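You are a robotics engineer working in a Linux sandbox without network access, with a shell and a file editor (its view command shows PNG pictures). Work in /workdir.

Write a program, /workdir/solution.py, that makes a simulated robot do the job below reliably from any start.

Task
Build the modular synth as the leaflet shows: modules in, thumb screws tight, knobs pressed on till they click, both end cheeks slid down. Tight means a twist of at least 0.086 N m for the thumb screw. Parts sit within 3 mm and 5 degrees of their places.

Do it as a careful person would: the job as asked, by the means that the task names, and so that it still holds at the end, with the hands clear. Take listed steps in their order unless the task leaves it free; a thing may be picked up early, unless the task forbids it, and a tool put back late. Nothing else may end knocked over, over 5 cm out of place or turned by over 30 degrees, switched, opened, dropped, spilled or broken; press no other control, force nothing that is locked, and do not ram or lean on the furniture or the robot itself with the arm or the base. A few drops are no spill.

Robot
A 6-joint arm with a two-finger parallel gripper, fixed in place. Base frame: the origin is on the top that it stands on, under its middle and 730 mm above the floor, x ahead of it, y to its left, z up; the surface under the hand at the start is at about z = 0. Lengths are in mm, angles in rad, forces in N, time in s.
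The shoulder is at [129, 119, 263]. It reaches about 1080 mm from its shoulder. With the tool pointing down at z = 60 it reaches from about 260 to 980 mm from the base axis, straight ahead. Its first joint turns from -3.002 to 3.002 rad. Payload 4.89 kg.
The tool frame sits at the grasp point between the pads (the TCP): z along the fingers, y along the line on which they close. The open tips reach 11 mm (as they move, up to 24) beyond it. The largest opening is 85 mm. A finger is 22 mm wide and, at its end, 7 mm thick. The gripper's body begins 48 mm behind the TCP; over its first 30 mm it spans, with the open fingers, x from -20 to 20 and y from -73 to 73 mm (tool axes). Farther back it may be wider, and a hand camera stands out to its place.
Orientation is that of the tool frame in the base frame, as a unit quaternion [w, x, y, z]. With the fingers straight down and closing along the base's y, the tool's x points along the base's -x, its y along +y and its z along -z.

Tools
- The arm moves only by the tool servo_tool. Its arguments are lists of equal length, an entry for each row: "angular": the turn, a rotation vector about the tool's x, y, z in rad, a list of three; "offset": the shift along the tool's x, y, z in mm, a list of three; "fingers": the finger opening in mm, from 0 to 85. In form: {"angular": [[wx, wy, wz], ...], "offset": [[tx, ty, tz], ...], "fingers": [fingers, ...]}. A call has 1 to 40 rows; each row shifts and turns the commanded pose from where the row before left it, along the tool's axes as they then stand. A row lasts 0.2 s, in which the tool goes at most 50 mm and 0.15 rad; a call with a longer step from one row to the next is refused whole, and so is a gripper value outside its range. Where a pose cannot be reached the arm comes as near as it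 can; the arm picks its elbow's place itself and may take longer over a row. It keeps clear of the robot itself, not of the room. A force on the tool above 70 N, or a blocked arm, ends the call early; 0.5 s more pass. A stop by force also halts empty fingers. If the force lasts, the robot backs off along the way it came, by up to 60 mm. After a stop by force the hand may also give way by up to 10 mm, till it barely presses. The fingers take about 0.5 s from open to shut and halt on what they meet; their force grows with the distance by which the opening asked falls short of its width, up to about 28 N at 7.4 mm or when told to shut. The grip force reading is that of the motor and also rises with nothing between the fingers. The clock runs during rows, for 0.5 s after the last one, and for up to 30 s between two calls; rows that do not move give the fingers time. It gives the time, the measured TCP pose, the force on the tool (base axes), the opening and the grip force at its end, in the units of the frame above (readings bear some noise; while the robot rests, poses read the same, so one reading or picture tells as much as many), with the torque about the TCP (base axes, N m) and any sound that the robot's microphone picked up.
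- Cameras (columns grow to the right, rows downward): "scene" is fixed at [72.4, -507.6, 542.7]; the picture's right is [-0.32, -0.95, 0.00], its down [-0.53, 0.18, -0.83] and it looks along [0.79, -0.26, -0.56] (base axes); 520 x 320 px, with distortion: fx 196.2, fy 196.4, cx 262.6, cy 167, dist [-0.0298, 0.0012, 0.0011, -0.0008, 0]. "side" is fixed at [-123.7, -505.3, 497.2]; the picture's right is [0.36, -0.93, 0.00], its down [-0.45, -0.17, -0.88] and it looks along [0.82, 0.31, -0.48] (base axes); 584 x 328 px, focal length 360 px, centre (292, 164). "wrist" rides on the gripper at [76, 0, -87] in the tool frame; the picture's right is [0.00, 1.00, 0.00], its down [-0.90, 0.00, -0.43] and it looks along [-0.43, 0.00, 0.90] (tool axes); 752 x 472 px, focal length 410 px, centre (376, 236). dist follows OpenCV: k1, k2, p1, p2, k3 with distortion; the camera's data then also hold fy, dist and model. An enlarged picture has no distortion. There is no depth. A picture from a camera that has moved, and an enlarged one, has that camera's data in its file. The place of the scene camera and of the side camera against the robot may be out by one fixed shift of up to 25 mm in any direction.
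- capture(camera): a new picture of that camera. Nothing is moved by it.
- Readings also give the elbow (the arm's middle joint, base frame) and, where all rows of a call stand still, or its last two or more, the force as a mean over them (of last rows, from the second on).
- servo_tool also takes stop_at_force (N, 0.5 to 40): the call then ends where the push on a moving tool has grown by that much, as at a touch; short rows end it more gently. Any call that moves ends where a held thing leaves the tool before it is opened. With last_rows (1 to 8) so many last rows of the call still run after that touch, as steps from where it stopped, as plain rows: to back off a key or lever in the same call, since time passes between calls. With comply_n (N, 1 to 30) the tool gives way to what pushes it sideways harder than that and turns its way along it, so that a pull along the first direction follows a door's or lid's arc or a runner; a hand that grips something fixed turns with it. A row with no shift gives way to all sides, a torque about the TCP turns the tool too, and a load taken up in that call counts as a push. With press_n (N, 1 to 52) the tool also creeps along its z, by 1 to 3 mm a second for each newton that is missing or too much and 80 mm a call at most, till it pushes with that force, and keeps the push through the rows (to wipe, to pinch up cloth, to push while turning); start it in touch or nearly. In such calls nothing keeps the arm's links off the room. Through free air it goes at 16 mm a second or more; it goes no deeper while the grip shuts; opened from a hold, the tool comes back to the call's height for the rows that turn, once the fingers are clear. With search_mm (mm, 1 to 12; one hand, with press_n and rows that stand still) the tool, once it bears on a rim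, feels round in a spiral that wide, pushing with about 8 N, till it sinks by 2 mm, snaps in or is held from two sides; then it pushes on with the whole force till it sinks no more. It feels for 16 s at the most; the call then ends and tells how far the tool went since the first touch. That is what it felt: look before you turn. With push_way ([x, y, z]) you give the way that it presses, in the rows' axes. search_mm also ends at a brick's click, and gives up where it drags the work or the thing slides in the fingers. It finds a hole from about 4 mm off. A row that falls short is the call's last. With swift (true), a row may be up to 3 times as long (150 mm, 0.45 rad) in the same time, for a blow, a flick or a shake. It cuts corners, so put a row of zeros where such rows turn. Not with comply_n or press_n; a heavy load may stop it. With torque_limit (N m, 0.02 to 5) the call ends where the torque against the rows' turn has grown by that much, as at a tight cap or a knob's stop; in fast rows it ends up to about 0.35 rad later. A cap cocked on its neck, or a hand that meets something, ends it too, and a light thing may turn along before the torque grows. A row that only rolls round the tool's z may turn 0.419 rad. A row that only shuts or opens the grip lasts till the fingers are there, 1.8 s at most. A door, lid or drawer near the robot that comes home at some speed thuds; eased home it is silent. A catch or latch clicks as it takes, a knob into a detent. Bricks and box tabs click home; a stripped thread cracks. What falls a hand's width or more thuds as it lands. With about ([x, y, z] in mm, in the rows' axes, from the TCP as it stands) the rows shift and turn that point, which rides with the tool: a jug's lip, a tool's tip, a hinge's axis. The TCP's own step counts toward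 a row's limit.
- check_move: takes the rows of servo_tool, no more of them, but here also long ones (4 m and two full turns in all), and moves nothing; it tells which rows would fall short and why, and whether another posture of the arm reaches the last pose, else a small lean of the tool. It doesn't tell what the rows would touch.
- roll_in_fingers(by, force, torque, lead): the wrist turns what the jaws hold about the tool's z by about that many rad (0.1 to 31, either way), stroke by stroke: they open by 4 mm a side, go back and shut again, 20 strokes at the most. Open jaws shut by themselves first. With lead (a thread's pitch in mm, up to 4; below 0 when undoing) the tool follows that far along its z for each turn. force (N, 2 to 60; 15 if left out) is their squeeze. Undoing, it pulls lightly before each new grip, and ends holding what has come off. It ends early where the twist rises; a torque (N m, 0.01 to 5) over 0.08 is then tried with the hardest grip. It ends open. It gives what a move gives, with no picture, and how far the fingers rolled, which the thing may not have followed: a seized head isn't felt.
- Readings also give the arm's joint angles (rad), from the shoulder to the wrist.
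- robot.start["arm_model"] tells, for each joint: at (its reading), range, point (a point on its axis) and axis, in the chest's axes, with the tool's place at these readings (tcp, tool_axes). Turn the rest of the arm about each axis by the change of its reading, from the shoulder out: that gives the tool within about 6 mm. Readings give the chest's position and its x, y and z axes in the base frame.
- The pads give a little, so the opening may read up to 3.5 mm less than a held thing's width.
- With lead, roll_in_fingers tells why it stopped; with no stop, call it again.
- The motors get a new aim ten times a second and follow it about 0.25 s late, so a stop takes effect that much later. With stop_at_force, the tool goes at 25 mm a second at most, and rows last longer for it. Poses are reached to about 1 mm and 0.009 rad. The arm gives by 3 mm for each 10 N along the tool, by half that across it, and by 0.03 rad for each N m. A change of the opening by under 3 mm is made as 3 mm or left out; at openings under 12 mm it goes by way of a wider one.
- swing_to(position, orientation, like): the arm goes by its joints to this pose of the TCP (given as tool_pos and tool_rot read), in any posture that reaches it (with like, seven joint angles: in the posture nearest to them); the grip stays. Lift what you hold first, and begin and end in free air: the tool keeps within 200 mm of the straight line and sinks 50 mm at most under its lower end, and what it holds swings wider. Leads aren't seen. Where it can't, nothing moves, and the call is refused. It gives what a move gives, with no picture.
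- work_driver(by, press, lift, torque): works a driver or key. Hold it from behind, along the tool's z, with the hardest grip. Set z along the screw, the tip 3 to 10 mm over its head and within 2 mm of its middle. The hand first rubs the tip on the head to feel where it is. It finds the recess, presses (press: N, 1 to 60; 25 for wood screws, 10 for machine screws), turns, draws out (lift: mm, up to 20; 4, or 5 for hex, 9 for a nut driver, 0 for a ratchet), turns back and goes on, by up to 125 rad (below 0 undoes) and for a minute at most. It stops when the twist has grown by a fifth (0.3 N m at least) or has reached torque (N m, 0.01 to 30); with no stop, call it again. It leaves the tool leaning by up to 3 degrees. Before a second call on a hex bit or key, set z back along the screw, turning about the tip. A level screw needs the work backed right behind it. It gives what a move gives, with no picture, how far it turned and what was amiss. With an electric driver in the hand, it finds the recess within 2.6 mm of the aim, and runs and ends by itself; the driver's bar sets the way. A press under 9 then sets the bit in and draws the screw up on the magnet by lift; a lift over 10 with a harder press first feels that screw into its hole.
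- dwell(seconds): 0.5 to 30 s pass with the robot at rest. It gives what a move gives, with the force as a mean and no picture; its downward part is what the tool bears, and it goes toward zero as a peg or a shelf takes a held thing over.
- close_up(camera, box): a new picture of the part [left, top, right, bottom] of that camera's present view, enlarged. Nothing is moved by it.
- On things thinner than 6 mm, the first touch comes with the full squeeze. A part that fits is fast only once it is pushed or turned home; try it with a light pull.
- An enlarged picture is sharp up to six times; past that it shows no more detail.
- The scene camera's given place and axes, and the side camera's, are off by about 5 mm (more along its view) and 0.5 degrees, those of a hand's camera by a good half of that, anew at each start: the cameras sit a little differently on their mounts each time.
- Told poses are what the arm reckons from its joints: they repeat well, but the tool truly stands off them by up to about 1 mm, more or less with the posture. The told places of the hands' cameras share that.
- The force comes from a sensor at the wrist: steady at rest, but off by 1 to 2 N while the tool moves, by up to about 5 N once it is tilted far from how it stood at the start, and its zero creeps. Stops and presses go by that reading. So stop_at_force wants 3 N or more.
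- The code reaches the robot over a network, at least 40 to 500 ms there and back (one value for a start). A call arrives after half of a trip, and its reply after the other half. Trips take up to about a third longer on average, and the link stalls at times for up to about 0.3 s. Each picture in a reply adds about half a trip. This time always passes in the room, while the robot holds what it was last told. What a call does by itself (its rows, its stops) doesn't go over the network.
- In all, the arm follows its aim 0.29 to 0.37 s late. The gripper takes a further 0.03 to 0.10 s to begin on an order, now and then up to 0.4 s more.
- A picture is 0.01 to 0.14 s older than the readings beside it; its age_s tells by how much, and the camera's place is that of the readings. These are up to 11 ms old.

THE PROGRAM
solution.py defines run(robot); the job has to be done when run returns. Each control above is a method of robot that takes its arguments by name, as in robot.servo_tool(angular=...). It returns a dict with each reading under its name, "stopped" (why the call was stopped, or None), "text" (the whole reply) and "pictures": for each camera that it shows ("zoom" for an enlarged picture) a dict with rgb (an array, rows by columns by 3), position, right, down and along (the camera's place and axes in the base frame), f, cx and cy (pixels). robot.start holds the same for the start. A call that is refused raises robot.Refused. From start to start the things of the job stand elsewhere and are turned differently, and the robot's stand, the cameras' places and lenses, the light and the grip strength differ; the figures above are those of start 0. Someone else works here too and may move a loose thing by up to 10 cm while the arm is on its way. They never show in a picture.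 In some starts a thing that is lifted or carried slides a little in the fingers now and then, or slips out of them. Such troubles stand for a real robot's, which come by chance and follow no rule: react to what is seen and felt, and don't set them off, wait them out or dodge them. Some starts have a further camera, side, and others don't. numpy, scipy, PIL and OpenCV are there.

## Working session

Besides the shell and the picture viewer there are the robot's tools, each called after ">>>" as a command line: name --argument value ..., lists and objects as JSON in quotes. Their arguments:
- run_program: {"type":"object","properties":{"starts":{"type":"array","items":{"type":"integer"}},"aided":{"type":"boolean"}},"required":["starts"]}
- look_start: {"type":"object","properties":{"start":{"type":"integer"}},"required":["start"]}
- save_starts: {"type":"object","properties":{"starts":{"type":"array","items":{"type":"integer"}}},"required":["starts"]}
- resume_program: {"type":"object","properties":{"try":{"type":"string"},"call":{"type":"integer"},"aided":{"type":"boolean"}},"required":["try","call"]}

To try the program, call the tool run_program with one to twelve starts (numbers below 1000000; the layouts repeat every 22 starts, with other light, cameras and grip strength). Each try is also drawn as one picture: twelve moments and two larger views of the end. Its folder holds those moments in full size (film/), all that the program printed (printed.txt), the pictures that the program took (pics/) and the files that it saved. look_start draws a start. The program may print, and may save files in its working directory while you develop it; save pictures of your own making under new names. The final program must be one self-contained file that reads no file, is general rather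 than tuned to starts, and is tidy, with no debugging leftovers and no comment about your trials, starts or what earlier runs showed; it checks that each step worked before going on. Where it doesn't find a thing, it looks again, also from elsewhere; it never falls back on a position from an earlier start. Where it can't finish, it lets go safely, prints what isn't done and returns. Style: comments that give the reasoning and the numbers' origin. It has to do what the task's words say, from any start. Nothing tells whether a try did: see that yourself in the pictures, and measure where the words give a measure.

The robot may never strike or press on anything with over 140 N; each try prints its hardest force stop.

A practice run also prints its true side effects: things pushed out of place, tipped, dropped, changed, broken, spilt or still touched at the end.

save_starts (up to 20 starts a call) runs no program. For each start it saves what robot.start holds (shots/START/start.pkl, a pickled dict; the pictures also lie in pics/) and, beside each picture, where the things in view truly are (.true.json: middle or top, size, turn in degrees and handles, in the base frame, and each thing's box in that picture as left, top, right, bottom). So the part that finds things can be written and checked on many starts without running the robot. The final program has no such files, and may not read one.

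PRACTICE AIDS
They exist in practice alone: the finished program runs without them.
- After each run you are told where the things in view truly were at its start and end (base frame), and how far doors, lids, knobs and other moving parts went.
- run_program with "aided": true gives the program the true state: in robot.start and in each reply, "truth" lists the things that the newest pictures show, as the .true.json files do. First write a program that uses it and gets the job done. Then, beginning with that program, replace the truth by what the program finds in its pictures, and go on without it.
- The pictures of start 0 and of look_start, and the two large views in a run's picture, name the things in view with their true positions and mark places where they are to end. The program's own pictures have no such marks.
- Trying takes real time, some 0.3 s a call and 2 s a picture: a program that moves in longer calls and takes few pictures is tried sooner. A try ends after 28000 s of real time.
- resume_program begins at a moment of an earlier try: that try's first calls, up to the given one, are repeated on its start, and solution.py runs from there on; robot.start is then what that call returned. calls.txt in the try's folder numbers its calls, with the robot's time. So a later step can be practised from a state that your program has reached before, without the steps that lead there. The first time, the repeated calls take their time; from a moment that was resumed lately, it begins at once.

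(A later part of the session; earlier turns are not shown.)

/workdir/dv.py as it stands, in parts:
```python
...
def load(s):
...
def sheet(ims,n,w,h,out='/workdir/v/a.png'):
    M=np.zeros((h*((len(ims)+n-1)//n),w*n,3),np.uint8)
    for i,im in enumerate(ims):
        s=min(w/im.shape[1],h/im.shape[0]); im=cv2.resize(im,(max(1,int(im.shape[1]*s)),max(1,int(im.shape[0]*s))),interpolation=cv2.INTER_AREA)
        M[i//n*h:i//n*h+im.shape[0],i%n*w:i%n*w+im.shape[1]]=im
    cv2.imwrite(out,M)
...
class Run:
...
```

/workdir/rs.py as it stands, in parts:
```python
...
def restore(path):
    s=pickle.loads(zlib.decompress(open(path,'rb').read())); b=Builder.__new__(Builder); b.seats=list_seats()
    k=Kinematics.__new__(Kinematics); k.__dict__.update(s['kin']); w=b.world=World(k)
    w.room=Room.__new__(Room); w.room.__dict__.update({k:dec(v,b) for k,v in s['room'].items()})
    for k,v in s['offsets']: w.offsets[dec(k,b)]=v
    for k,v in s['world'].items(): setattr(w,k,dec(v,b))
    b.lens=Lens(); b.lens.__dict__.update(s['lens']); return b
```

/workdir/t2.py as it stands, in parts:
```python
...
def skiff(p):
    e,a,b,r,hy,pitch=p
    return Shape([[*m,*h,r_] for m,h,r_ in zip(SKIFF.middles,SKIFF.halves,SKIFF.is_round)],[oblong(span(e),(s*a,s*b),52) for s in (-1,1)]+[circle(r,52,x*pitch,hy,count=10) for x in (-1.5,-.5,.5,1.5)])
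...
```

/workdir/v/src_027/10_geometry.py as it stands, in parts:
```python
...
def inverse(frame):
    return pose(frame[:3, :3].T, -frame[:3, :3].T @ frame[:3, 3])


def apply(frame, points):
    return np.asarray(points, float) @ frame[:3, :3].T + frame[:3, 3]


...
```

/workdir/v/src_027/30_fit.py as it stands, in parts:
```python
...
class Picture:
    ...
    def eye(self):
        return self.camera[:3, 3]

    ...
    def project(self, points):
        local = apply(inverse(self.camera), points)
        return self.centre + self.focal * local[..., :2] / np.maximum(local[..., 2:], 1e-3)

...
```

```bash
cd /workdir; cat src/30_fit.py; cat dev_tail.py; cat rs.py; cat build.py
```

```text
# ------------------------------------------------------------------------------------------------
# Measuring: a shape's edges are laid on the edges in pictures
# ------------------------------------------------------------------------------------------------

class Lens:
    """What all pictures share: the camera's error on its mount, and the table's colour as it shows."""

    def __init__(self):
        self.error, self.table = np.eye(4), np.zeros(3)


class Picture:
    def __init__(self, data, lens, tool, opening, carried=None):
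        axes = Rotation.from_matrix(np.array([data["right"], data["down"], data["along"]]).T).as_matrix()
        self.told, self.lens, self.tool = pose(axes, data["position"]), lens, tool
        self.focal, self.centre = data["f"], np.array([data["cx"], data["cy"]])
        self.size = np.array(data["rgb"].shape[1::-1])
        # In logarithms, dim light and a colour cast are only offsets. The 10 tames the grain in black.
        self.shades = np.log(cv2.GaussianBlur(data["rgb"].astype(np.float32), (0, 0), 0.7) + 10)
        # What rides with the camera and blocks its view.
        self.blinds = [Thing("fingers", hand_at(round(opening)).fingers, tool)] + [carried] * (carried is not None)

    @property
    def camera(self):
        return self.told @ self.lens.error

    @property
    def eye(self):
        return self.camera[:3, 3]

    def of_carried(self):
        """The same picture, for measuring what the hand carries rather than what lies behind it."""
        picture = copy.copy(self)
        picture.blinds = self.blinds[:1]
        return picture

    def project(self, points):
        local = apply(inverse(self.camera), points)
        return self.centre + self.focal * local[..., :2] / np.maximum(local[..., 2:], 1e-3)

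    def sample(self, points, image=None):
        """The image's values where the points show; NaN outside of it."""
        pixels = self.project(points).astype(np.float32) - 0.5    # OpenCV counts from pixel middles
        image = self.shades if image is None else image
        values = cv2.remap(image, pixels.reshape(len(pixels), -1, 2), None, cv2.INTER_LINEAR,
                           borderMode=cv2.BORDER_CONSTANT, borderValue=(np.nan,) * 4)
        return values.reshape(pixels.shape[:-1] + image.shape[2:])

    def tints(self):
        """Red over green, blue over green, and brightness."""
        mixing = np.array([[1, -1, 0], [0, -1, 1], [1 / 3] * 3], np.float32)
        return cv2.GaussianBlur(self.shades, (0, 0), 0.8) @ mixing.T

    def likeness(self, colour, points=None):
        """From 1 where a pixel, or a point, has the colour to 0 where it is well beyond its spread."""
        tints = self.tints if points is None else self.sample(points, self.tints)
        middle, spread = np.float32(self.lens.table + colour[0]), np.float32(colour[1])
        return 1 / (1 + (((tints - middle) / spread) ** 2).sum(axis=-1) ** 3)

    def silhouette(self, thing, margin):
        """A mask of the pixels that a thing covers, grown by margin pixels."""
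        mask = np.zeros(self.size[::-1], np.uint8)
        for index, half in enumerate(thing.shape.halves):
            points = apply(thing.frame, thing.shape.skin(index, min(half.max() / 2, 20)))
            points = points[(points - self.eye) @ self.camera[:3, 2] > 20]
            if len(points):
                cv2.fillConvexPoly(mask, cv2.convexHull(np.int32(self.project(points))), 1)
        return cv2.dilate(mask, np.ones((2 * margin + 1,) * 2, np.uint8)) > 0

    def shows(self, points, thing, others):
        """Which points on or near a thing are within the picture and not behind anything else."""
        pixels = self.project(points)
        seen = ((pixels > 3) & (pixels < self.size - 3)).all(axis=1)
        for blind in self.blinds:
            seen[seen] = ~blind.hides(self.eye, points[seen], 0.6)
        seen[seen] = in_sight(self.eye, points[seen], thing, others)
        return seen


def in_sight(eye, points, thing, others):
    seen, sight = np.ones(len(points), bool), unit(thing.middle - eye)
    for other in others:
        offset = other.middle - eye
        if offset @ offset - (offset @ sight) ** 2 < (other.shape.radius + thing.shape.radius) ** 2:
            seen[seen] = ~other.hides(eye, points[seen], -0.25)
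    return seen


class Trace:
    """What one picture shows across each visible bit of a thing's edges, within reach mm of them."""

    def __init__(self, thing, picture, others, reach):
        points, along = thing.outline(picture.eye)
        across = np.cross(unit(points - picture.eye), along)
        keep = picture.shows(points, thing, others) & (np.linalg.norm(across, axis=1) > 0.25)
        self.picture, self.points, self.across = picture, points[keep], unit(across[keep])
        pixel = np.linalg.norm(thing.middle - picture.eye) / picture.focal
        # An edge is found to under a pixel; the shapes themselves are true to about 0.15 mm.
        self.noise = max(0.6 * pixel, 0.15)
        step = max(0.7 * pixel, 0.08)
        self.steps = np.arange(-int(reach / step) - 3, int(reach / step) + 4) * step
        self.peaks = self.places = np.zeros((0, len(self.steps)))
        if keep.any():
            lines = self.points[:, None] + self.steps[:, None] * self.across[:, None]
            shades = np.mean([picture.sample(lines + pixel * aside * along[keep, None]) for aside in (-1.5, 0, 1.5)], 0)
            # An edge is judged in logarithms, but placed in plain values: in logarithms, blur would
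            # shift it to its dark side.
            slope, plain = (np.nan_to_num(np.linalg.norm(np.gradient(values, axis=1), axis=2)) * pixel / step
                            for values in (shades, np.exp(shades)))
            before, after = np.roll(plain, 1, axis=1), np.roll(plain, -1, axis=1)
            is_peak = (plain > before) & (plain >= after)
            is_peak[:, [0, 1, -2, -1]] = False
            # Grain and soft shadows stay under 0.02 a pixel; the faintest true edges have about 0.04.
            self.peaks = is_peak * slope ** 4 / (slope ** 4 + 0.035 ** 4) * (1 - 0.3 / (1 + 8 * slope))
            self.places = self.steps + step * (after - before) / np.where(is_peak, 4 * plain - 2 * (before + after), np.inf)

    def score(self, moves, blur):
        """How much edge lies under the samples for each row of moves, which shifts each one across."""
        nearness = np.exp(-0.5 * ((self.steps[:, None] - self.steps) / max(blur, self.noise)) ** 2)
        spread = (self.peaks[:, None] * nearness).max(axis=2)
        index = np.rint((moves - self.steps[0]) / (self.steps[1] - self.steps[0])).astype(int)
        inside = (index >= 0) & (index < len(self.steps))
        return (spread[np.arange(len(spread)), index * inside] * inside).sum(axis=1)

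    def nearest(self, moves, blur):
        """For each sample, shifted across by its move: where the best edge near it is, and its weight."""
        weights = self.peaks * np.exp(-0.5 * ((self.places - moves[:, None]) / blur) ** 2)
        best = np.arange(len(weights)), weights.argmax(axis=1)
        return self.places[best], weights[best]


def twisted(frame, pivot, twist):
    """A pose shifted by twist[:3] and turned about the pivot by twist[3:], in the base's axes."""
    return shift(pivot + twist[:3]) @ turn(twist[3:]) @ shift(-pivot) @ frame


def twists_along(frame, shifts, turns):
    """Six twists: shifts along a frame's axes and turns about them, of the given sizes."""
    return np.kron(np.eye(2), frame[:3, :3].T) * np.r_[shifts, turns][:, None]


def settle(traces, slopes, start):
    """Least squares on the nearest edges, from start. Each unknown is expected within about 1."""
    unknowns = start
    for blur in (3.0, 2.5, 2.0, 1.5, 1.5):
        matrix, vector = np.eye(len(start)), np.zeros(len(start))
        for trace, slope in zip(traces, slopes):
            places, weights = trace.nearest(slope @ unknowns, blur * trace.noise)
            # Neighbouring samples share their errors, so ten of them count as one.
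            weighted = slope.T * weights / trace.noise ** 2 / 10
            matrix, vector = matrix + weighted @ slope, vector + weighted @ places
        unknowns = np.linalg.solve(matrix, vector)
    return unknowns


def borne_out(thing, pictures, others):
    """For each visible bit of a thing's edges, from 0 to 1: how clearly a picture shows it there."""
    traces = [Trace(thing, picture, others, 1.0) for picture in pictures]
    return np.concatenate([trace.nearest(np.zeros(len(trace.points)), 2 * trace.noise)[1] for trace in traces])


def support(thing, pictures, others):
    """About 0.6 to 0.9 where a thing is, under 0.3 where it is not or where little of it is visible."""
    weights = borne_out(thing, pictures, others)
    return weights.sum() / max(len(weights), 30)


def fit(thing, pictures, others, twists, pivot=None, reach=6.0):
    """The thing moved to where its edges match best.

    It may move along each of the twists by up to its length, which shifts edges by about reach.
    The first three are searched on a grid, coarse and then fine, and then all are settled.
    """
    pivot, twists = thing.middle if pivot is None else pivot, np.array(twists)
    searched = min(3, len(twists))
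    grid = np.stack(np.meshgrid(*[np.linspace(-1, 1, 13)] * searched), axis=-1).reshape(-1, searched)
    for scale in (1.0, 0.3, 0.0):
        traces = [Trace(thing, picture, others, max(1.6 * reach * scale, 1.5)) for picture in pictures]
        traces = [trace for trace in traces if len(trace.points)]
        if not traces:
            break
        slopes = [np.c_[trace.across, np.cross(trace.points - pivot, trace.across)] @ twists.T for trace in traces]
        unknowns = np.zeros(len(twists))
        if scale:
            scores = sum(trace.score(scale * grid @ slope[:, :searched].T, scale * reach / 7)
                         for trace, slope in zip(traces, slopes))
            # Among equal matches, the least move wins.
            unknowns[:searched] = scale * grid[np.argmax(scores * (1 - 0.02 * (grid ** 2).sum(axis=1)))]
        if scale < 1:
            unknowns = settle(traces, slopes, unknowns)
        thing = thing.at(twisted(thing.frame, pivot, unknowns @ twists))
    return thing


def fit_resting(thing, pictures, others, reach=6.0):
    """Fit a thing that can only slide and spin on what it rests on."""
    twists = [[reach, 0, 0, 0, 0, 0], [0, reach, 0, 0, 0, 0]]
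    if not thing.shape.flanks or abs(thing.frame[2, 2]) < 0.9:
        twists.append([0, 0, 0, 0, 0, min(reach / thing.shape.radius, 0.35)])
    return fit(thing, pictures, others, twists, reach=reach)


def fit_held(thing, picture, pads):
    """Fit a thing between the pads, which leave it free only to slide and to swing about their middle.

    One view tells depth poorly. So the thing is taken to sit as it did unless a slide fits clearly
    better, and to slide only up or down, as its weight or a touch would move it.
    """
    closing = picture.tool[:3, 1]
    ahead = unit(np.cross(closing, Z))
    x, y, z, *abouts = twists_along(pose(np.c_[ahead, closing, np.cross(ahead, closing)]), (1.2, 1.0, 1.0), (0.006, 0.02, 0.006))

    def rated(guess):
        seen = fit(guess, [picture], [], [x, y, z, *abouts], pads, reach=2)
        return support(seen, [picture], []), seen

    # Each step of swing moves the far end by about 3 mm. A slide of over 7 mm would have dropped it.
    step = np.r_[0, 0, 0, 3 / thing.shape.radius * closing]
    swung = [fit(thing.at(twisted(thing.frame, pads, turns * step)), [picture], [], [x, 7 * z, step, y / 2], pads) for turns in range(-2, 3)]
    stayed, slid = rated(thing), max(map(rated, swung), key=lambda pair: pair[0])
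    return slid if slid[0] > stayed[0] + 0.06 else stayed


def calibrate(lens, skiff, pictures, others):
    """Find the camera's error on its mount from several views of the skiff, which is returned refitted.

    The error is the same in the camera's axes for all views, while the skiff's is the same in the
    base's axes; turning and tilting the hand between the views tells the two apart.
    """
    # Each view alone first: the skiff as it seems to stand there is where its edges are to be sought.
    seeming = [fit(skiff, [picture], others, twists_along(picture.camera, (8, 8, 12), (0.01,) * 3), reach=8)
               for picture in pictures]
    traces = [Trace(view, picture, others, 1.5) for view, picture in zip(seeming, pictures)]
    found = []
    for view, trace in zip(seeming, traces):
        places, weights = trace.nearest(np.zeros(len(trace.points)), 2 * trace.noise)
        into = inverse(trace.picture.camera)
        found.append((apply(inverse(view.frame), trace.points),
                      apply(into, trace.points + places[:, None] * trace.across),
                      trace.across @ into[:3, :3].T, np.sqrt(weights / 10) / trace.noise))
    # The expected sizes: the task gives the camera's, and the table is within a millimetre of z = 0.
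    sizes = np.array([4, 4, 4, 0.005, 0.005, 0.005, 20, 20, 0.5, 0.001, 0.001, 0.1])

    def poses(unknowns):
        values = unknowns * sizes
        return shift(values[:3]) @ turn(values[3:6]), twisted(skiff.frame, skiff.middle, values[6:])

    def misses(unknowns):
        error, frame = poses(unknowns)
        rows = [((apply(inverse(picture.told @ error) @ frame, model) - seen) * across).sum(axis=1) * weight
                for picture, (model, seen, across, weight) in zip(pictures, found)]
        return np.concatenate([*rows, unknowns])

    lens.error, frame = poses(optimize.least_squares(misses, np.zeros(12), loss="soft_l1").x)
    return skiff.at(frame)


# ======================= DEV HARNESS (not in the final program) =======================
import pickle, io, base64, time, traceback, zlib
np.set_printoptions(precision=1, suppress=True, linewidth=200)
_SH = dict(SKIFF=SKIFF, MODULE=MODULE, CHEEK=CHEEK, SCREW=SCREW, KNOB=KNOB, STRIP=STRIP, LEAFLET=LEAFLET, **{f'sk{i}': skiff_with(i) for i in range(5)})
_D = dict(calls=0, pics=0, depth=0, t=0., events=[], truth=None, b=None)
_F = open('log.txt', 'w')
def _log(*a): print(f"{_D['calls']:4d} p{_D['pics']:<3d} {_D['t']:6.0f} " + ' ' * _D['depth'], *a, file=_F, flush=True)
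def _enc(o):
    b = _D['b']
    if isinstance(o, Thing): return ('T', o.name, next((k for k, v in _SH.items() if v is o.shape), None), o.frame)
    if isinstance(o, Seat): return ('S', b.seats.index(o))
    if isinstance(o, Picture): return ('P', o.index, o.tool, o.opening_, [_enc(t) for t in o.blinds[1:]])
    if isinstance(o, (list, tuple)): return [_enc(x) for x in o]
    return o
def _dec(o, b):
    if isinstance(o, tuple) and o[0] == 'T': return Thing(o[1], _SH.get(o[2], SKIFF), o[3])
    if isinstance(o, tuple) and o[0] == 'S': return b.seats[o[1]]
    if isinstance(o, list): return [_dec(x, b) for x in o]
    return o
def _snap(b):
    w = b.world
    return dict(lens=dict(b.arm.lens.__dict__), held=_enc(b.arm.held), held_width=b.arm.held_width, opening=b.arm.opening, surveys=b.surveys, finished=_enc(b.finished), cam=b.arm.camera_in_tool, focal=b.arm.optics,
                room=w.room and {k: _enc(v) for k, v in w.room.__dict__.items()}, offsets=[(_enc(k), v) for k, v in w.offsets.items()], kin=dict(w.kinematics.__dict__),
                world={k: _enc(getattr(w, k)) for k in ('skiff', 'strip', 'loose', 'filled')})
def _restore(b, s):
    w = b.world; b.arm.lens.__dict__.update(s['lens']); b.arm.held = _dec(s['held'], b); b.arm.held_width = s['held_width']; b.arm.opening = s['opening']; b.surveys = s['surveys']; b.finished = _dec(s['finished'], b)
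    b.arm.camera_in_tool = s['cam']; b.arm.optics = s['focal']; w.kinematics.__dict__.update(s['kin'])
    if s['room']: w.room = Room.__new__(Room); w.room.__dict__.update({k: _dec(v, b) for k, v in s['room'].items()})
    for k, v in s['offsets']: w.offsets[_dec(k, b)] = v
    for k, v in s['world'].items(): setattr(w, k, _dec(v, b))
def _say(o):
    if isinstance(o, Thing):
        f = o.frame; return f"<{o.name} {o.middle} yaw {yaw_of(f) / DEG:.1f} z{np.round(f[:3, 2], 2).tolist()}>" if abs(f[2, 2]) < .9999 else f"<{o.name} {o.middle} yaw {yaw_of(f) / DEG:.1f}>"
    if isinstance(o, Seat): return o.label
    if isinstance(o, tuple) and len(o) == 2: return str(o)
    if isinstance(o, Grasp): return f"grasp(tilt {np.arccos(min(1, -o.tool[2, 2])) / DEG:.0f} w{o.width} o{o.opening} askew {o.askew})"
    if isinstance(o, (float, np.floating)): return f"{o:.2f}"
    if isinstance(o, (bool, int, str)) or o is None: return str(o)
    return '.'
_TR = {}; _REAL = collections.Counter()
def _odd(T):
    for t in T or []:
        k = (t['name'], tuple(np.round(np.array(t['centre']) / 6)))
        tl = t.get('tilt') or 0
        if k not in _TR and (8 < tl if 'screw' not in t['name'] else 8 < tl < 80 or tl > 100): _log('ODD', t['name'], t['centre'], t['yaw'], tl)
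        _TR[k] = 1
class _Proxy:
    def __init__(s, r): s._r = r; s.start = r.start; s.Refused = r.Refused
    def __getattr__(s, n):
        def f(**k):
            w0 = time.time(); r = getattr(s._r, n)(**k); _REAL[n] += time.time() - w0; _D['calls'] += 1; _D['t'] = r.get('t', _D['t'])
            if r.get('pictures'): _D['pics'] += 1; _D['truth'] = r.get('truth'); _odd(r.get('truth'))
            else:
                extra = [l for l in r['text'].splitlines() if l.startswith(('heard', 'fingers rolled', 'out of reach'))]
                _log(f"~{n[:5]} n{len(k.get('fingers', []))} f{k.get('stop_at_force', '')} -> {r['tool_pos']} w{r['gripper_width']} F{r['force']}", (r['stopped'] or '')[:70], *extra)
            return r
        return f
_pinit = Picture.__init__
def _pi(s, data, lens, tool, opening, *a): _pinit(s, data, lens, tool, opening, *a); s.index = _D['pics']; s.opening_ = opening
Picture.__init__ = _pi
def _wrap(cls, name):
    f = getattr(cls, name)
    def g(s, *a, **k):
        if name in ('build', 'insert', 'finish', 'take') and _D['b']:
            open(f"state_{_D['calls']:04d}_{name}.pkl", 'wb').write(zlib.compress(pickle.dumps(_snap(_D['b'])))) if name == 'build' else None
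        _log(name, *map(_say, a)); _D['depth'] += 1; t0 = time.process_time()
        try:
            r = f(s, *a, **k)
            if name == 'survey':
                _log('lens', s.arm.lens.error[:3, 3], 'skiff', _say(s.world.skiff), 'far', s.world.room.far, 'leaflet', s.world.room.leaflet.frame[:2, 3]); _log('loose', ' '.join(f"{p.name}{np.round(p.middle[:2]).astype(int).tolist()}{'s%d' % p.stage if p.stage else ''}" for p in s.world.loose))
            if name == 'measure_held': _log('held', s.arm.held.frame[:3, 3], np.round(s.arm.held.frame[:3, 2], 3).tolist(), _say(s.arm.carried), _true(s.arm.carried))
            if name == 'refit': _log('skiff', _say(s.world.skiff), 'seat', _say(s.world.seated(a[0])))
            if name == 'measure_hole': _log('hole', r)
            if name in ('thread', 'lower'): _log('->', r, 'height', f"{(inverse(s.world.seated(a[0]).frame) @ s.arm.carried.frame)[2, 3]:.1f}")
            if name == 'inspect': _log('->', r, _say(a[0]), _true(a[0]))
            if name == 'measure_seated': _log('->', _say(r), _true(s.world.seated(a[0])))
            return r
        except Trouble as e:
            if not hasattr(e, 'seen'): e.seen = 1; _log('!!!', type(e).__name__, e)
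            raise
        finally: _D['depth'] -= 1
    setattr(cls, name, g)
def _true(th):
    T = [t for t in _D['truth'] or [] if th.name in t['name']]
    if not T: return ''
    t = min(T, key=lambda t: np.linalg.norm(np.array(t['centre']) - th.middle)); return f"TRUE {t['centre']} yaw {t['yaw']} tilt {t.get('tilt')}"
for _n in _WRAP:
    if hasattr(Builder, _n): _wrap(Builder, _n)
def _spy(name):
    f = globals()[name]
    def g(thing, pictures, others):
        r = f(thing, pictures, others); who = traceback.extract_stack(limit=2)[0].name
        if hasattr(Builder, who) and 1:
            _log(f"{name} {r:.2f} in {who}"); _D['events'].append((who, name, r, _enc(thing), _enc(pictures), _enc(others), dict(pictures[0].lens.__dict__)))
        return r
    globals()[name] = g
_spy('support'); _spy('merit')
_bo = best_of
def best_of(guesses, pictures, others, *a, **k):
    r = _bo(guesses, pictures, others, *a, **k)
    if len(pictures) < 4: _log(f"best_of {r[0]:.2f} {r[1].name}"); _D['events'].append(('inspect', 'merit', r[0], _enc(r[1]), _enc(pictures), _enc(others), dict(pictures[0].lens.__dict__)))
    return r
_fh = fit_held
def fit_held(thing, picture, pads):
    r = _fh(thing, picture, pads); _log(f"fit_held {r[0]:.2f} moved {distance(r[1].frame, thing.frame):.1f} {np.linalg.norm(turn_between(r[1].frame, thing.frame)) / DEG:.1f}deg"); _D['events'].append(('held', 'support', r[0], _enc(r[1]), _enc([picture]), [], dict(picture.lens.__dict__))); return r
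_ee = either_end
def either_end(part, pictures, others):
    r = _ee(part, pictures, others); _log(f"either_end {r[0]:.2f} {_say(r[1])} stage {r[1].stage}"); _D['events'].append(('either', 'merit', r[0], _enc(r[1]), _enc(pictures), _enc(others), dict(pictures[0].lens.__dict__))); return r
_binit = Builder.__init__
def _bi(s, robot):
    if _STATE:
        st = pickle.loads(zlib.decompress(base64.b64decode(_STATE))); robot.start = dict(robot.start, **pickle.loads(base64.b64decode(_START)))
    _binit(s, robot); _D['b'] = s
    if _STATE: _restore(s, st)
    if _ONLY: s.seats[:] = s.seats[:_ONLY]
Builder.__init__ = _bi
_build = Builder.build
def _b2(s, seat, *a):
    if _STATE and seat in s.finished and not _D.get('begun'): return
    _D['begun'] = 1
    return _build(s, seat, *a)
Builder.build = _b2
_run = run
def run(robot):
    t0 = time.time()
    try: _run(_Proxy(robot))
    except Exception: _log(traceback.format_exc()); print(traceback.format_exc()[-900:])
    finally:
        pickle.dump(_D['events'], open('events.pkl', 'wb')); print(f"calls {_D['calls']} pics {_D['pics']} t {_D['t']:.0f} real {time.time() - t0:.0f} cpu {time.process_time():.0f} from {time.strftime('%H:%M', time.gmtime(t0))}"); _log({k: round(v) for k, v in _REAL.items()})
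"""restore a Builder offline from a state file"""
from dv import *
import zlib,types
def dec(o,b):
    if isinstance(o,tuple) and o[0]=='T': return Thing(o[1],SHP.get(o[2],SKIFF),o[3])
    if isinstance(o,tuple) and o[0]=='S': return b.seats[o[1]]
    if isinstance(o,list): return [dec(x,b) for x in o]
    return o
def restore(path):
    s=pickle.loads(zlib.decompress(open(path,'rb').read())); b=Builder.__new__(Builder); b.seats=list_seats()
    k=Kinematics.__new__(Kinematics); k.__dict__.update(s['kin']); w=b.world=World(k)
    w.room=Room.__new__(Room); w.room.__dict__.update({k:dec(v,b) for k,v in s['room'].items()})
    for k,v in s['offsets']: w.offsets[dec(k,b)]=v
    for k,v in s['world'].items(): setattr(w,k,dec(v,b))
    b.lens=Lens(); b.lens.__dict__.update(s['lens']); return b
"""build.py [final | only=N | state=path]"""
import sys,glob,base64,pickle,re
src=''.join(open(f).read() for f in sorted(glob.glob('/workdir/src/*.py')))
a=dict(x.split('=') if '=' in x else (x,1) for x in sys.argv[1:])
if 'final' not in a:
    st=start=None
    if 'state' in a:
        st=base64.b64encode(open(a['state'],'rb').read()).decode()
        s=pickle.load(open('/workdir/shots/0/start.pkl','rb')); w=dict(s['pictures']['wrist']); import numpy as np; w['rgb']=w['rgb'][:2,:2]
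        start=base64.b64encode(pickle.dumps(dict(arm_model=s['arm_model'],pictures={'wrist':w}))).decode()
    names=[n for n in re.findall(r'    def (\w+)\(',src[src.index('class Builder'):]) if n not in ('__init__','travel','aim','pictures_from','look_at','candidates','at','review','work','find_view')]
    src+=f"\n_STATE={st!r}\n_START={start!r}\n_ONLY={int(a.get('only',0))}\n_WRAP={names!r}\n"+open('/workdir/dev_tail.py').read()
open('/workdir/solution.py','w').write(src); compile(src,'s','exec')
```

```bash
cd /workdir; cat ed.py; cat dv.py; cat lg.sh; cat ev.py; cat t27.py; cat t28.py; cat t23.py; cat t22.py; cat t7.py; cat t20.py; cat t16.py
```

```text
def sub(f,a,b,n=1):
    f='/workdir/src/'+f; s=open(f).read(); assert a in s,(f,a); open(f,'w').write(s.replace(a,b,n))
def cut(f,a,b,new):
    f='/workdir/src/'+f; s=open(f).read(); i=s.index(a); j=s.index(b,i) if b else len(s); open(f,'w').write(s[:i]+new+s[j:])
G,SH,FI,SU,PL,AR,JO='10_geometry.py','20_shapes.py','30_fit.py','40_survey.py','50_plan.py','60_arm.py','70_job.py'
import glob,pickle,time,sys
exec(''.join(open(f).read() for f in sorted(glob.glob('/workdir/src/*.py'))))
np.set_printoptions(precision=2,suppress=True,linewidth=200)
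def load(s):
    m,tr,log=pickle.load(open(f'/workdir/data/log{s}.pkl','rb')); mount=Lens(); seen=[]
    for l in log:
        if l['name'][0]!='g':
            l['P']=Picture(l['pic'],mount,l['tool'],l['w']); l['P'].rgb=l['pic']['rgb']
    for l in log[:8]:
        for t in l['truth']:
            if true_thing(t) and not any(t['name']==o['name'] and t['centre']==o['centre'] for o in seen): seen.append(t)
    return mount,log,seen
def true_thing(t):
    n=t['name']; x,y,z=t['centre']; yaw=t['yaw']*DEG
    if 'skiff' in n: return Thing('skiff',SKIFF,flat(x,y,yaw))
    if 'module' in n: return Thing(n.split()[0],MODULE,flat(x,y,yaw,26. if z>45 else 0))
    if 'cheek' in n: return Thing('cheek',CHEEK,flat(x,y,yaw))
    if 'knob' in n: return Thing(n,KNOB,flat(x,y,0,0 if z<12 else z-8.5))
    if 'screw' in n: return Thing('screw',SCREW,flat(x,y,0,z-12) if z>12 else flat(x,y,yaw,8)@turn(np.pi/2*Y)@shift(-12*Z))
def overlay(P,things,others=(),k=2,crop=True):
    im=cv2.resize(P.rgb[...,::-1].copy(),None,fx=k,fy=k,interpolation=cv2.INTER_CUBIC); allp=[]
    for th in things:
        tr=Trace(th,P,others,1.)
        if not len(tr.points): continue
        pl,w=tr.nearest(np.zeros(len(tr.points)),2*tr.noise)
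        for p,ww in zip(P.project(tr.points)-.5,w):
            q=(p+.5)*k-.5; allp.append(q); cv2.circle(im,(int(q[0]*16),int(q[1]*16)),20,(0,255,0) if ww>.4 else (255,0,255),-1,cv2.LINE_AA,4)
    if crop and allp:
        a=np.maximum(np.min(allp,0)-25,0).astype(int); b=(np.max(allp,0)+25).astype(int); im=im[a[1]:b[1],a[0]:b[0]]
    return im
def sheet(ims,n,w,h,out='/workdir/v/a.png'):
    M=np.zeros((h*((len(ims)+n-1)//n),w*n,3),np.uint8)
    for i,im in enumerate(ims):
        s=min(w/im.shape[1],h/im.shape[0]); im=cv2.resize(im,(max(1,int(im.shape[1]*s)),max(1,int(im.shape[0]*s))),interpolation=cv2.INTER_AREA)
        M[i//n*h:i//n*h+im.shape[0],i%n*w:i%n*w+im.shape[1]]=im
    cv2.imwrite(out,M)
def err(m): return np.r_[m.error[:3,3],Rotation.from_matrix(m.error[:3,:3]).as_rotvec()/DEG]
import json,os
SHP=dict(SKIFF=SKIFF, MODULE=MODULE, CHEEK=CHEEK, SCREW=SCREW, KNOB=KNOB, STRIP=STRIP, LEAFLET=LEAFLET, **{f'sk{i}': skiff_with(i) for i in range(5)})
class Run:
    def __init__(s,d):
        s.d=d if '/' in d else 'runs/'+d; s.files=[f for f in sorted(glob.glob(s.d+'/pics/*.png'),key=lambda f:int(os.path.basename(f).split('_')[0])) if not os.path.basename(f).startswith('000_')]
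        s.ev=pickle.load(open(s.d+'/events.pkl','rb')); s.lens=Lens()
        import re; n=int(re.findall(r'^ *\d+ p(\d+)',open(s.d+'/log.txt').read(),re.M)[-1]); s.files=s.files[max(len(s.files)-n,0):]
    def dec(s,o):
        if isinstance(o,tuple) and o[0]=='T': return Thing(o[1],SHP.get(o[2]),o[3])
        if isinstance(o,tuple) and o[0]=='P':
            f=s.files[o[1]-1]; j=json.load(open(f[:-3]+'json')); j['rgb']=cv2.imread(f)[...,::-1].copy()
            P=Picture(j,s.lens,o[2],o[3],*s.dec(o[4])); P.rgb=j['rgb']; P.index=o[1]; return P
        if isinstance(o,list): return [s.dec(x) for x in o]
        return o
    def events(s,who=None,name=None,pics=None):
        for w,kind,r,th,P,O,lens in s.ev:
            if (who and w not in who) or (name and not any(n in th[1] for n in name.split(','))) or (pics and P[-1][1] not in pics): continue
            s.lens.__dict__.update(lens); yield w,r,s.dec(th),s.dec(P),s.dec(O)
def label(im,t,h=300):
    im=cv2.resize(im,None,fx=h/im.shape[0],fy=h/im.shape[0],interpolation=cv2.INTER_AREA) if im.shape[0]>h else im.copy()
    cv2.putText(im,t,(3,16),0,.5,(0,0,0),3); cv2.putText(im,t,(3,16),0,.5,(255,255,255),1); return im
#!/bin/bash
# lg.sh run from to  : compact log by call numbers
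awk -v a=$2 -v b=$3 '$1>=a && $1<=b' /workdir/runs/$1/log.txt | grep -v -E 'measure_held \.|measure_skiff [a-z]|hand_over|let_go$|loose |yellow knob$' | sed -e 's/stopped in row \([0-9]*\): the force.*aske/TOUCH r\1/' -e 's/  */ /g' | cut -c1-${4:-170}
"""ev.py run pics(a,b,c-d) [cols] [cell height] [crop]"""
from dv import *
R=Run(sys.argv[1]); pics=[i for p in sys.argv[2].split(',') for i in (range(int(p.split('-')[0]),int(p.split('-')[-1])+1))]
n=int(sys.argv[3]) if len(sys.argv)>3 else 4; h=int(sys.argv[4]) if len(sys.argv)>4 else 280; crop=len(sys.argv)<=5
best={}
for w,r,th,P,O in R.events(pics=pics):
    for p in P[-2:]:
        k=(p.index,w)
        if k not in best or w!='inspect' or r>best[k][0]: best[k]=(r,label(overlay(p,[th],O,crop=crop),f'p{p.index} {w[:12]} {th.name[:6]} {r:.2f}',h))
sheet([best[k][1] for k in sorted(best)],n,int(h*1.5),h)
import t25
from t25 import *
from rs import restore
def load_case(run,pic,who):
    R=Run(run); w,r,th,P,O=list(R.events(who=who,pics=[pic]))[-1]
    if who==['inspect']: w,r,th,P,O=max(R.events(who=who,pics=[pic]),key=lambda e:e[1])
    b=restore(sorted(glob.glob(f'runs/{run}/state_*'))[-1] if run.endswith('56') else f'runs/{run}/state_0243_build.pkl'); W=b.world
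    W.loose=[th]+[o for o in O if o.shape in (CHEEK,KNOB,SCREW) and o.middle[2]<40]; W.room.leaflet=next(o for o in O if o.name=='leaflet')
    return W,th,next(s for s in b.seats if s not in W.filled),b.seats
if __name__=='__main__':
  for a in (('027_start56',122,['either']),('027_start49',79,['inspect'])):
    W,part,seat,seats=load_case(*a); others=W.things(but=part); res=[]
    print(a,part.middle,part.frame[:3,2],'leaflet',W.room.leaflet.frame[:3,3],'side',W.room.side,seat.label)
    for askew in (0,1):
        for cost,tool,width,held in grips_on(part,askew):
            if W.kinematics.solve(tool) is not None: res.append((*detail(W,part,tool,width+6,others),askew,width,tool,cost))
    res.sort(key=lambda r:-r[0]); print(len(res),'reachable')
    for r in res[:6]: print('  ',round(r[0],1),r[1],r[2],r[3],r[4][:3,2],r[4][:3,0],round(r[5],1),'all',round(W.spare(r[4],r[3]+6,others+[part]),1))
    print(len(list(W.any_grasps(part))))
from t27 import *
W,part,seat,seats=load_case('027_start56',122,['either']); others=W.things(but=part); res=[]
for askew in (0,1):
    for cost,tool,width,held in grips_on(part,askew):
        j=W.kinematics.solve(tool)
        if j is None: continue
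        d=detail(W,part,tool,width+6,others); pts=apply(tool,hand_at(width+6).points); u,f,w=W.arm_balls(j); balls=np.vstack([f,w])
        own=np.array([spatial.distance.cdist(u,pts).min()-31,spatial.distance.cdist(f,pts).min(),STAND.gap(balls).min()])-62
        res.append((min(d[0],own.min()),d,own,width,tool,j,cost))
res.sort(key=lambda r:-r[0])
for r in res[:8]+sorted(res,key=lambda r:-r[1][0])[:2]: print(round(r[0],1),round(r[1][0],1),r[1][1],r[2],r[3],r[4][:3,2],r[4][:3,0],r[5],round(r[6],1))
print(W.kinematics.shoulder)
# replay hard cases
from t22 import *
seats=list_seats()
def case(f):
    s,k,fr,loose=pickle.load(open(f,'rb')); W=get(s); W.filled=seats[:k]; seat=seats[k]
    W.loose=[Thing(n,SH(n),f) for n,f in loose]; part=Thing(seat.name,seat.shape,fr); W.loose.insert(0,part); return W,part,seat
if __name__=='__main__':
  for f in sys.argv[1:]:
    W,part,seat=case(f); t0=time.time(); p0=part.middle; print(f,seat.label,p0,solve(W,part,seat,seats),f'{time.time()-t0:.0f}s',flush=True)
# moved parts: offline planner test. t22.py seed n worlds...
from t7 import *
from rs import restore
import t7
def get(s):
    if s.isdigit(): return t7.world_of(int(s))
    W=restore(sorted(glob.glob(f'runs/{s}/state_*'))[1]).world; W.filled=[]; W.offsets.clear(); return W
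def solve(W,part,seat,seats):
    place=W.place_of(seat); tag=''
    for k in range(6):
        g=W.direct_grasp(part,place)
        if g: return tag+'ok'
        p=part; plan=W.relay(p,place)
        if not plan:
            for o in W.blockers(part,place):
                st=next((x for x in seats if x.name==o.name and x not in W.filled),None); plan=st and W.relay(o,W.place_of(st))
                if plan: p=o; tag+='B'; break
        if not plan: return tag+'FAIL'
        p.frame=plan[1].frame; tag+='a'*plan[0].askew+'>'
    return tag+'LOOP'
if __name__=='__main__':
  seed,n=int(sys.argv[1]),int(sys.argv[2]); seats=list_seats()
  for s in sys.argv[3:]:
    for it in range(n):
        rng=np.random.default_rng([seed,it,sum(map(ord,s))]); W=get(s); k=rng.choice(18,p=np.r_[[2]*8,[.5]*8,[3]*2]/26)
        for seat in seats[:k]:
            p=next((p for p in W.loose if p.name==seat.name),None); W.filled.append(seat)
            if p: W.loose.remove(p)
        seat=seats[k]; part=next((p for p in W.loose if p.name==seat.name),None)
        if part is None: continue
        if part.shape is SCREW: part.frame=flat(*part.bulk[:2],rng.uniform(0,6.3))@RESTS[SCREW][0][0]
        others=W.things(but=part); f0=part.frame; m0=part.bulk
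        # slide it till it is close to something, or 100 mm
        for tr in range(40):
            d=heading(rng.uniform(0,6.3)); yaw=rng.uniform(-.8,.8); got=None
            for far in np.arange(100,20,-2.):
                c=part.at(twisted(f0,m0,np.r_[far*d,0,0,yaw])); pts=c.points
                gap,o=min(((min(o.gap(pts).min(),c.gap(o.points).min()),o.name) for o in others))
                gap=min(gap,W.room.far-pts[:,0].max(),pts[:,1].min()-W.room.side,(pts[:,2]+.5-W.room.height(pts)).min()*100)
                if gap>.5: got=c; break
            if got and gap<12: break
        if not got: continue
        part.frame=got.frame; fr=part.frame.copy(); t0=time.time(); r=solve(W,part,seat,seats)
        print(s,it,seat.label,np.round(fr[:2,3]),f'gap {gap:.1f} to {o}',r,f'{time.time()-t0:.0f}s',flush=True)
        if 'ok' not in r: pickle.dump((s,k,fr,[(p.name,p.frame) for p in W.loose if p is not part]),open(f'data/hard_{s}_{seed}_{it}.pkl','wb'))
# planner test on stored worlds
from dv import *
SH=lambda n: MODULE if n in MODULES else CHEEK if n=='cheek' else SCREW if n=='screw' else KNOB
def world_of(s):
    d=pickle.load(open(f'data/world{s}.pkl','rb')); st=pickle.load(open(f'shots/{s}/start.pkl','rb'))
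    W=World(Kinematics(st)); R=Room.__new__(Room); R.far,R.side,R.bare,R.heights=d['far'],d['side'],d['bare'],d['heights']; R.leaflet=Thing('leaflet',LEAFLET,d['leaflet'])
    R.heights=cv2.resize(R.heights,level(0,2).shape[1::-1],interpolation=cv2.INTER_NEAREST); R.heights[143:]=0; R.heights[98:,12:]=np.minimum(R.heights[98:,12:],42)
    W.room=R; W.skiff=Thing('skiff',SKIFF,d['skiff']); W.strip=Thing('strip',STRIP,d['strip']); W.loose=[Thing(n,SH(n),f) for n,f in d['parts']]
    R.bare=R.bare.copy()
    for t in W.loose+[W.skiff,W.strip]:
        m=~R.bare&(np.linalg.norm(level(0)[...,:2]-t.middle[:2],axis=2)<t.shape.radius+20); R.bare[m]=t.gap(level(t.middle[2])[m])<15
    return W
if __name__=='__main__':
  for s in map(int,sys.argv[1:]):
    W=world_of(s); out=[]; T0=time.time(); seats=list_seats(); home=shift((550,-180,330))@downward(0)
    def desc(g):
        t=f'{np.degrees(np.arccos(min(1,-g.tool[2,2]))):.0f}'+'a'*g.askew+'e'*(g.width==24)
        try: W.route(home,W.kinematics.solve(home),g.hover,g.opening,None); W.route(g.lifted,W.kinematics.solve(g.lifted),home,g.width,g.held)
        except Trouble as e: t+='NOROUTE'
        return t
    def nearer(p):
        st=next(x for x in seats if x.name==p.name and x not in W.filled); plan=W.relay(p,W.place_of(st))
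        if plan:
            W.loose.remove(p); t=desc(plan[0]); W.loose.insert(0,p); p.frame=plan[1].frame; return t+'>'
    for seat in seats:
        t0=time.time(); part=next((p for p in W.loose if p.name==seat.name),None)
        if part is None: out.append(seat.name[:3]+':none'); W.filled.append(seat); continue
        place=W.place_of(seat); tag=''
        if not any(list(W.views(part,a)) for a in (250,330,420)): tag+='NOVIEW'
        for k in range(4):
            g=W.direct_grasp(part,place)
            if g: W.loose.remove(part); tag+=desc(g); break
            t=nearer(part)
            if not t:
                for o in W.blockers(part,place):
                    t=nearer(o)
                    if t: t=f'[{o.name} {t}]'; break
            if not t: tag+=f'FAIL{np.round(part.middle[:2])}'; W.loose.remove(part); break
            tag+=t
        W.filled.append(seat); out.append(f'{seat.name[:3]}:{tag}'+(f'({time.time()-t0:.0f}s)' if time.time()-t0>4 else ''))
    print(s,' '.join(out),round(time.time()-T0),flush=True)
# planner test on first states of runs
import t7
from rs import *
src=open('t7.py').read()
def world_of(run):
    W=restore(sorted(glob.glob(f'runs/{run}/state_*'))[1]).world; W.filled=[]; W.offsets.clear(); return W
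exec(src[src.index("if __name__"):].replace('map(int,sys.argv[1:])','sys.argv[1:]'))
# leaflet fits in stored surveys
from dv import *
import zlib
def surveys(run):
    R=Run(run); st=pickle.loads(zlib.decompress(open(sorted(glob.glob(R.d+'/state_*'))[1],'rb').read())); R.lens.__dict__.update(st['lens']); P=[]
    for f in R.files[:10]:
        if 'zoom' in f: break
        j=json.load(open(f[:-3]+'json')); j['rgb']=cv2.imread(f)[...,::-1].copy(); p=Picture(j,R.lens,np.eye(4),85); p=Picture(j,R.lens,p.told@inverse(st['cam']),85); p.rgb=j['rgb']; P.append(p)
    yield R,P
    for w,r,th,P,O in R.events(who=['survey']):
        yield R,P
def alt(survey,room):
    pics=[]
    for p,w in zip(survey.pictures,survey.wood):
        q=copy.copy(p); q.shades=cv2.GaussianBlur(np.dstack([w]*3)*0.3,(0,0),.7); pics.append(q)
    out=[]
    for dx in (-30,0,30):
        g=room.leaflet.at(shift((dx,-8,0))@room.leaflet.frame); f=fit(g,pics,[],[[40,0,0,0,0,0],[0,20,0,0,0,0]],reach=30); out.append((support(f,pics,[]),f))
    return max(out,key=lambda p:p[0])
if __name__=='__main__':
  for run in sys.argv[1:]:
    o=[]
    for R,P in itertools.islice(surveys(run),4):
        S=Survey(P); room=Room(S); s,f=alt(S,room); o.append(f"{room.side:.0f} {room.leaflet.frame[:2,3].round()}->{f.frame[:2,3].round()} {s:.2f}")
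    print(run,' | '.join(o),flush=True)
```

```bash
cd /workdir; ls runs/027_start50 | head -40; grep -n '!!!\|ODD' runs/027_start50/log.txt | head -30; cat runs/027_start50/printed.txt | head -30
```

```text
calls.txt
events.pkl
film
film.png
log.txt
pics
printed.txt
solution.py
state_0000_build.pkl
state_0049_build.pkl
state_0107_build.pkl
state_0136_build.pkl
state_0154_build.pkl
state_0193_build.pkl
state_0232_build.pkl
state_0271_build.pkl
97:  68 p25     172      !!! Lost the fingers closed to 0 mm on the filter, not to 12
605: 290 p86    1202    !!! Lost the screw left the fingers
622: 309 p95    1233    !!! Lost no screw was found that the hand can get at
640: 330 p105   1280    !!! Lost no screw was found that the hand can get at
658: 351 p115   1327    !!! Lost no screw was found that the hand can get at
676: 372 p125   1373    !!! Lost no screw was found that the hand can get at
693: 391 p134   1418    !!! Lost no screw was found that the hand can get at
711: 412 p144   1465    !!! Lost no screw was found that the hand can get at
729: 433 p154   1510    !!! Lost no screw was found that the hand can get at
747: 454 p164   1555    !!! Lost no screw was found that the hand can get at
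764: 473 p173   1596    !!! Lost no screw was found that the hand can get at
782: 494 p183   1641    !!! Lost no screw was found that the hand can get at
800: 515 p193   1685    !!! Lost no screw was found that the hand can get at
803: 516 p193   1700   !!! Trouble giving up on the thumb screw of the amplifier
filter module: the fingers closed to 0 mm on the filter, not to 12
thumb screw of the amplifier: the screw left the fingers
thumb screw of the amplifier: no screw was found that the hand can get at
thumb screw of the amplifier: no screw was found that the hand can get at
thumb screw of the amplifier: no screw was found that the hand can get at
thumb screw of the amplifier: no screw was found that the hand can get at
thumb screw of the amplifier: no screw was found that the hand can get at
thumb screw of the amplifier: no screw was found that the hand can get at
thumb screw of the amplifier: no screw was found that the hand can get at
thumb screw of the amplifier: no screw was found that the hand can get at
thumb screw of the amplifier: no screw was found that the hand can get at
thumb screw of the amplifier: no screw was found that the hand can get at
thumb screw of the amplifier: no screw was found that the hand can get at
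giving up on the thumb screw of the amplifier
Not done: thumb screw of the amplifier, rear red knob, front red knob, rear yellow knob, front yellow knob, rear blue knob, front blue knob, rear white knob, front white knob, left cheek, right cheek
calls 517 pics 193 t 1703 real 2473 cpu 240 from 22:30
```

```bash
cd /workdir; ./lg.sh 027_start50 271 310 200; ls runs/027_start50/film; cat > /tmp/a.py <<'E'
from dv import *
R=Run('027_start50')
b=None
from rs import restore
b=restore('runs/027_start50/state_0271_build.pkl'); sk=b.world.skiff.frame
print(sk, apply(inverse(sk),(540,-279,62)))
ims=[]
for i in range(87,96):
    f=R.files[i-1]; j=json.load(open(f[:-3]+'json')); j['rgb']=cv2.imread(f)[...,::-1].copy(); P=Picture(j,b.lens,np.eye(4),85)
    q=P.project(np.array([540,-279,62.]))
    if (q>0).all() and (q<P.size).all():
        im=cv2.imread(f); x,y=q.astype(int); im=cv2.copyMakeBorder(im,90,90,90,90,cv2.BORDER_CONSTANT)[y:y+180,x:x+180]; ims.append(cv2.resize(im,None,fx=2,fy=2,interpolation=cv2.INTER_CUBIC))
sheet(ims,4,360,360)
E
./py /tmp/a.py
```

```text
 271 p82 1138 refit thumb screw of the envelope .
 271 p82 1138 support 0.76 in refit
 271 p82 1138 skiff <skiff [ 540.8 -286.4 26.5] yaw -179.1> seat <screw [ 515.8 -345.6 56.6] yaw -179.2>
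 271 p82 1138 merit 0.62 in measure_seated
 271 p82 1138 -> -0.27 TRUE [515.0, -345.0, 56.0] yaw -138.0 tilt 0
 271 p82 1138 build thumb screw of the amplifier
 271 p82 1138 fetch thumb screw of the amplifier
 271 p82 1138 inspect <screw [ 759.9 -411. 7.9] yaw -98.2 z[-0.14, -0.99, 0.0]>
 272 p82 1142 ~servo n12 f -> [772.5, -417.2, 160.6] w85.2 F[-0.3, 0.0, -0.3] 
 273 p83 1142 best_of 0.65 screw
 273 p83 1142 best_of 0.44 screw
 273 p83 1142 best_of 0.62 screw
 273 p83 1142 best_of 0.45 screw
 273 p83 1142 -> True <screw [ 760. -410.8 7.9] yaw -99.0 z[-0.16, -0.99, 0.0]> TRUE [760.0, -410.0, 8.0] yaw -98.0 tilt 91
 273 p83 1142 bring_nearer <screw [ 760. -410.8 7.9] yaw -99.0 z[-0.16, -0.99, 0.0]>
 273 p83 1142 take <screw [ 760. -410.8 7.9] yaw -99.0 z[-0.16, -0.99, 0.0]> grasp(tilt 54 w16 o32 askew False)
 274 p83 1150 ~servo n22 f -> [766.9, -370.1, 99.6] w32.4 F[0.1, 1.7, 1.3] 
 275 p84 1150 merit 0.62 in take
 276 p84 1155 ~servo n19 f4.0 -> [760.4, -409.0, 24.3] w32.4 F[0.3, 1.1, 1.8] 
 277 p84 1157 ~servo n3 f -> [760.6, -410.1, 24.3] w15.6 F[0.7, 1.7, 1.3] 
 278 p84 1160 ~servo n9 f -> [759.6, -409.8, 107.1] w15.6 F[0.0, 1.3, 0.4] 
 278 p84 1160 put_down .
 279 p84 1165 ~servo n21 f -> [646.6, -39.8, 56.2] w15.6 F[0.9, 2.4, 0.9] 
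 280 p84 1169 ~servo n19 f4.0 -> [648.2, -39.8, 26.1] w15.6 F[1.3, 2.2, 1.8] stopped in row 18: the force on the tool changed by as much as was ask
 281 p84 1171 ~servo n3 f -> [648.2, -39.8, 26.0] w23.2 F[1.1, 1.7, 0.8] 
 282 p84 1173 ~servo n7 f -> [648.1, -39.8, 95.4] w23.2 F[1.5, 2.3, 0.9] 
 282 p84 1173 inspect <screw [645.4 -40.3 7.9] yaw 176.4 z[-1.0, 0.06, 0.0]>
 283 p84 1176 ~servo n9 f -> [659.1, -41.7, 160.3] w85.2 F[-1.4, 0.7, -0.8] 
 284 p85 1176 best_of 0.64 screw
 284 p85 1176 best_of 0.40 screw
 284 p85 1176 best_of 0.66 screw
 284 p85 1176 best_of 0.34 screw
 284 p85 1176 -> True <screw [647.3 -39.6 7.9] yaw 178.0 z[-1.0, 0.03, 0.0]> TRUE [647.0, -39.0, 8.0] yaw 94.0 tilt 91
 284 p85 1176 take <screw [647.3 -39.6 7.9] yaw 178.0 z[-1.0, 0.03, 0.0]> grasp(tilt 54 w16 o32 askew False)
 285 p85 1184 ~servo n30 f -> [588.6, -37.8, 100.1] w31.9 F[-0.4, -2.5, -0.6] 
 286 p86 1184 merit 0.67 in take
 287 p86 1190 ~servo n19 f4.0 -> [628.4, -38.9, 24.3] w31.9 F[-1.0, -2.4, -1.4] 
 288 p86 1191 ~servo n3 f -> [628.4, -38.8, 24.3] w15.6 F[-1.0, -1.8, -0.6] 
 289 p86 1194 ~servo n9 f -> [627.9, -38.7, 106.8] w15.6 F[-0.8, -2.7, -1.7] 
 289 p86 1194 insert thumb screw of the amplifier
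 290 p86 1202 ~servo n40 f -> [523.1, -296.0, 123.8] w0.0 F[-0.4, 0.1, -0.3] stopped in row 35: the held thing left the tool; the commanded pose is
 290 p86 1202 !!! Lost the screw left the fingers
 290 p86 1202 withdraw
 291 p86 1206 ~servo n15 f12.0 -> [522.7, -296.3, 194.1] w0.0 F[-0.1, 0.6, -1.2] 
 291 p86 1206 survey
 292 p86 1209 ~servo n8 f -> [325.3, -183.2, 379.3] w85.2 F[0.4, 0.8, -0.5] 
 294 p87 1211 ~servo n6 f -> [505.6, -183.0, 379.3] w85.2 F[-0.3, 0.4, -0.6] 
 296 p88 1214 ~servo n6 f -> [685.3, -182.4, 379.1] w85.2 F[0.3, 0.7, -0.1] 
 298 p89 1216 ~servo n6 f -> [889.2, -166.2, 330.7] w85.2 F[-0.7, 0.1, -0.8] 
 300 p90 1220 ~servo n11 f -> [837.4, -299.2, 312.6] w85.2 F[-0.3, 0.7, -0.6] 
 302 p91 1224 ~servo n11 f -> [675.3, -452.7, 379.2] w85.2 F[0.4, 0.8, -0.5] 
 304 p92 1226 ~servo n6 f -> [495.3, -452.9, 379.8] w85.2 F[0.2, 0.1, 0.2] 
 306 p93 1229 ~servo n6 f -> [315.2, -453.1, 379.2] w85.2 F[1.0, 0.4, -0.5] 
 308 p94 1233 ~servo n15 f -> [379.9, -205.5, 385.6] w85.2 F[0.1, -0.9, -0.5] 
 309 p95 1233 support 0.79 in survey
 309 p95 1233 lens [ 2.4 -3.8 3.9] skiff <skiff [ 540.8 -286.4 26.5] yaw -179.1> far 994.0 leaflet [ 684.9 -483.6]
 309 p95 1233 fetch thumb screw of the amplifier
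 309 p95 1233 !!! Lost no screw was found that the hand can get at
 309 p95 1233 withdraw
 310 p95 1248 ~servo n1 f12.0 -> [379.8, -205.6, 385.5] w85.2 F[0.7, -0.8, -0.2] 
 310 p95 1248 survey
00_0s.png
01_36s.png
02_102s.png
03_134s.png
04_190s.png
05_298s.png
06_426s.png
07_670s.png
08_1043s.png
09_1248s.png
10_1465s.png
11_1703s.png
[[  -1.      0.02   -0.    540.85]
 [  -0.02   -1.      0.   -286.48]
 [  -0.      0.      1.      0.47]
 [   0.      0.      0.      1.  ]] [ 0.68 -7.28 61.56]
```

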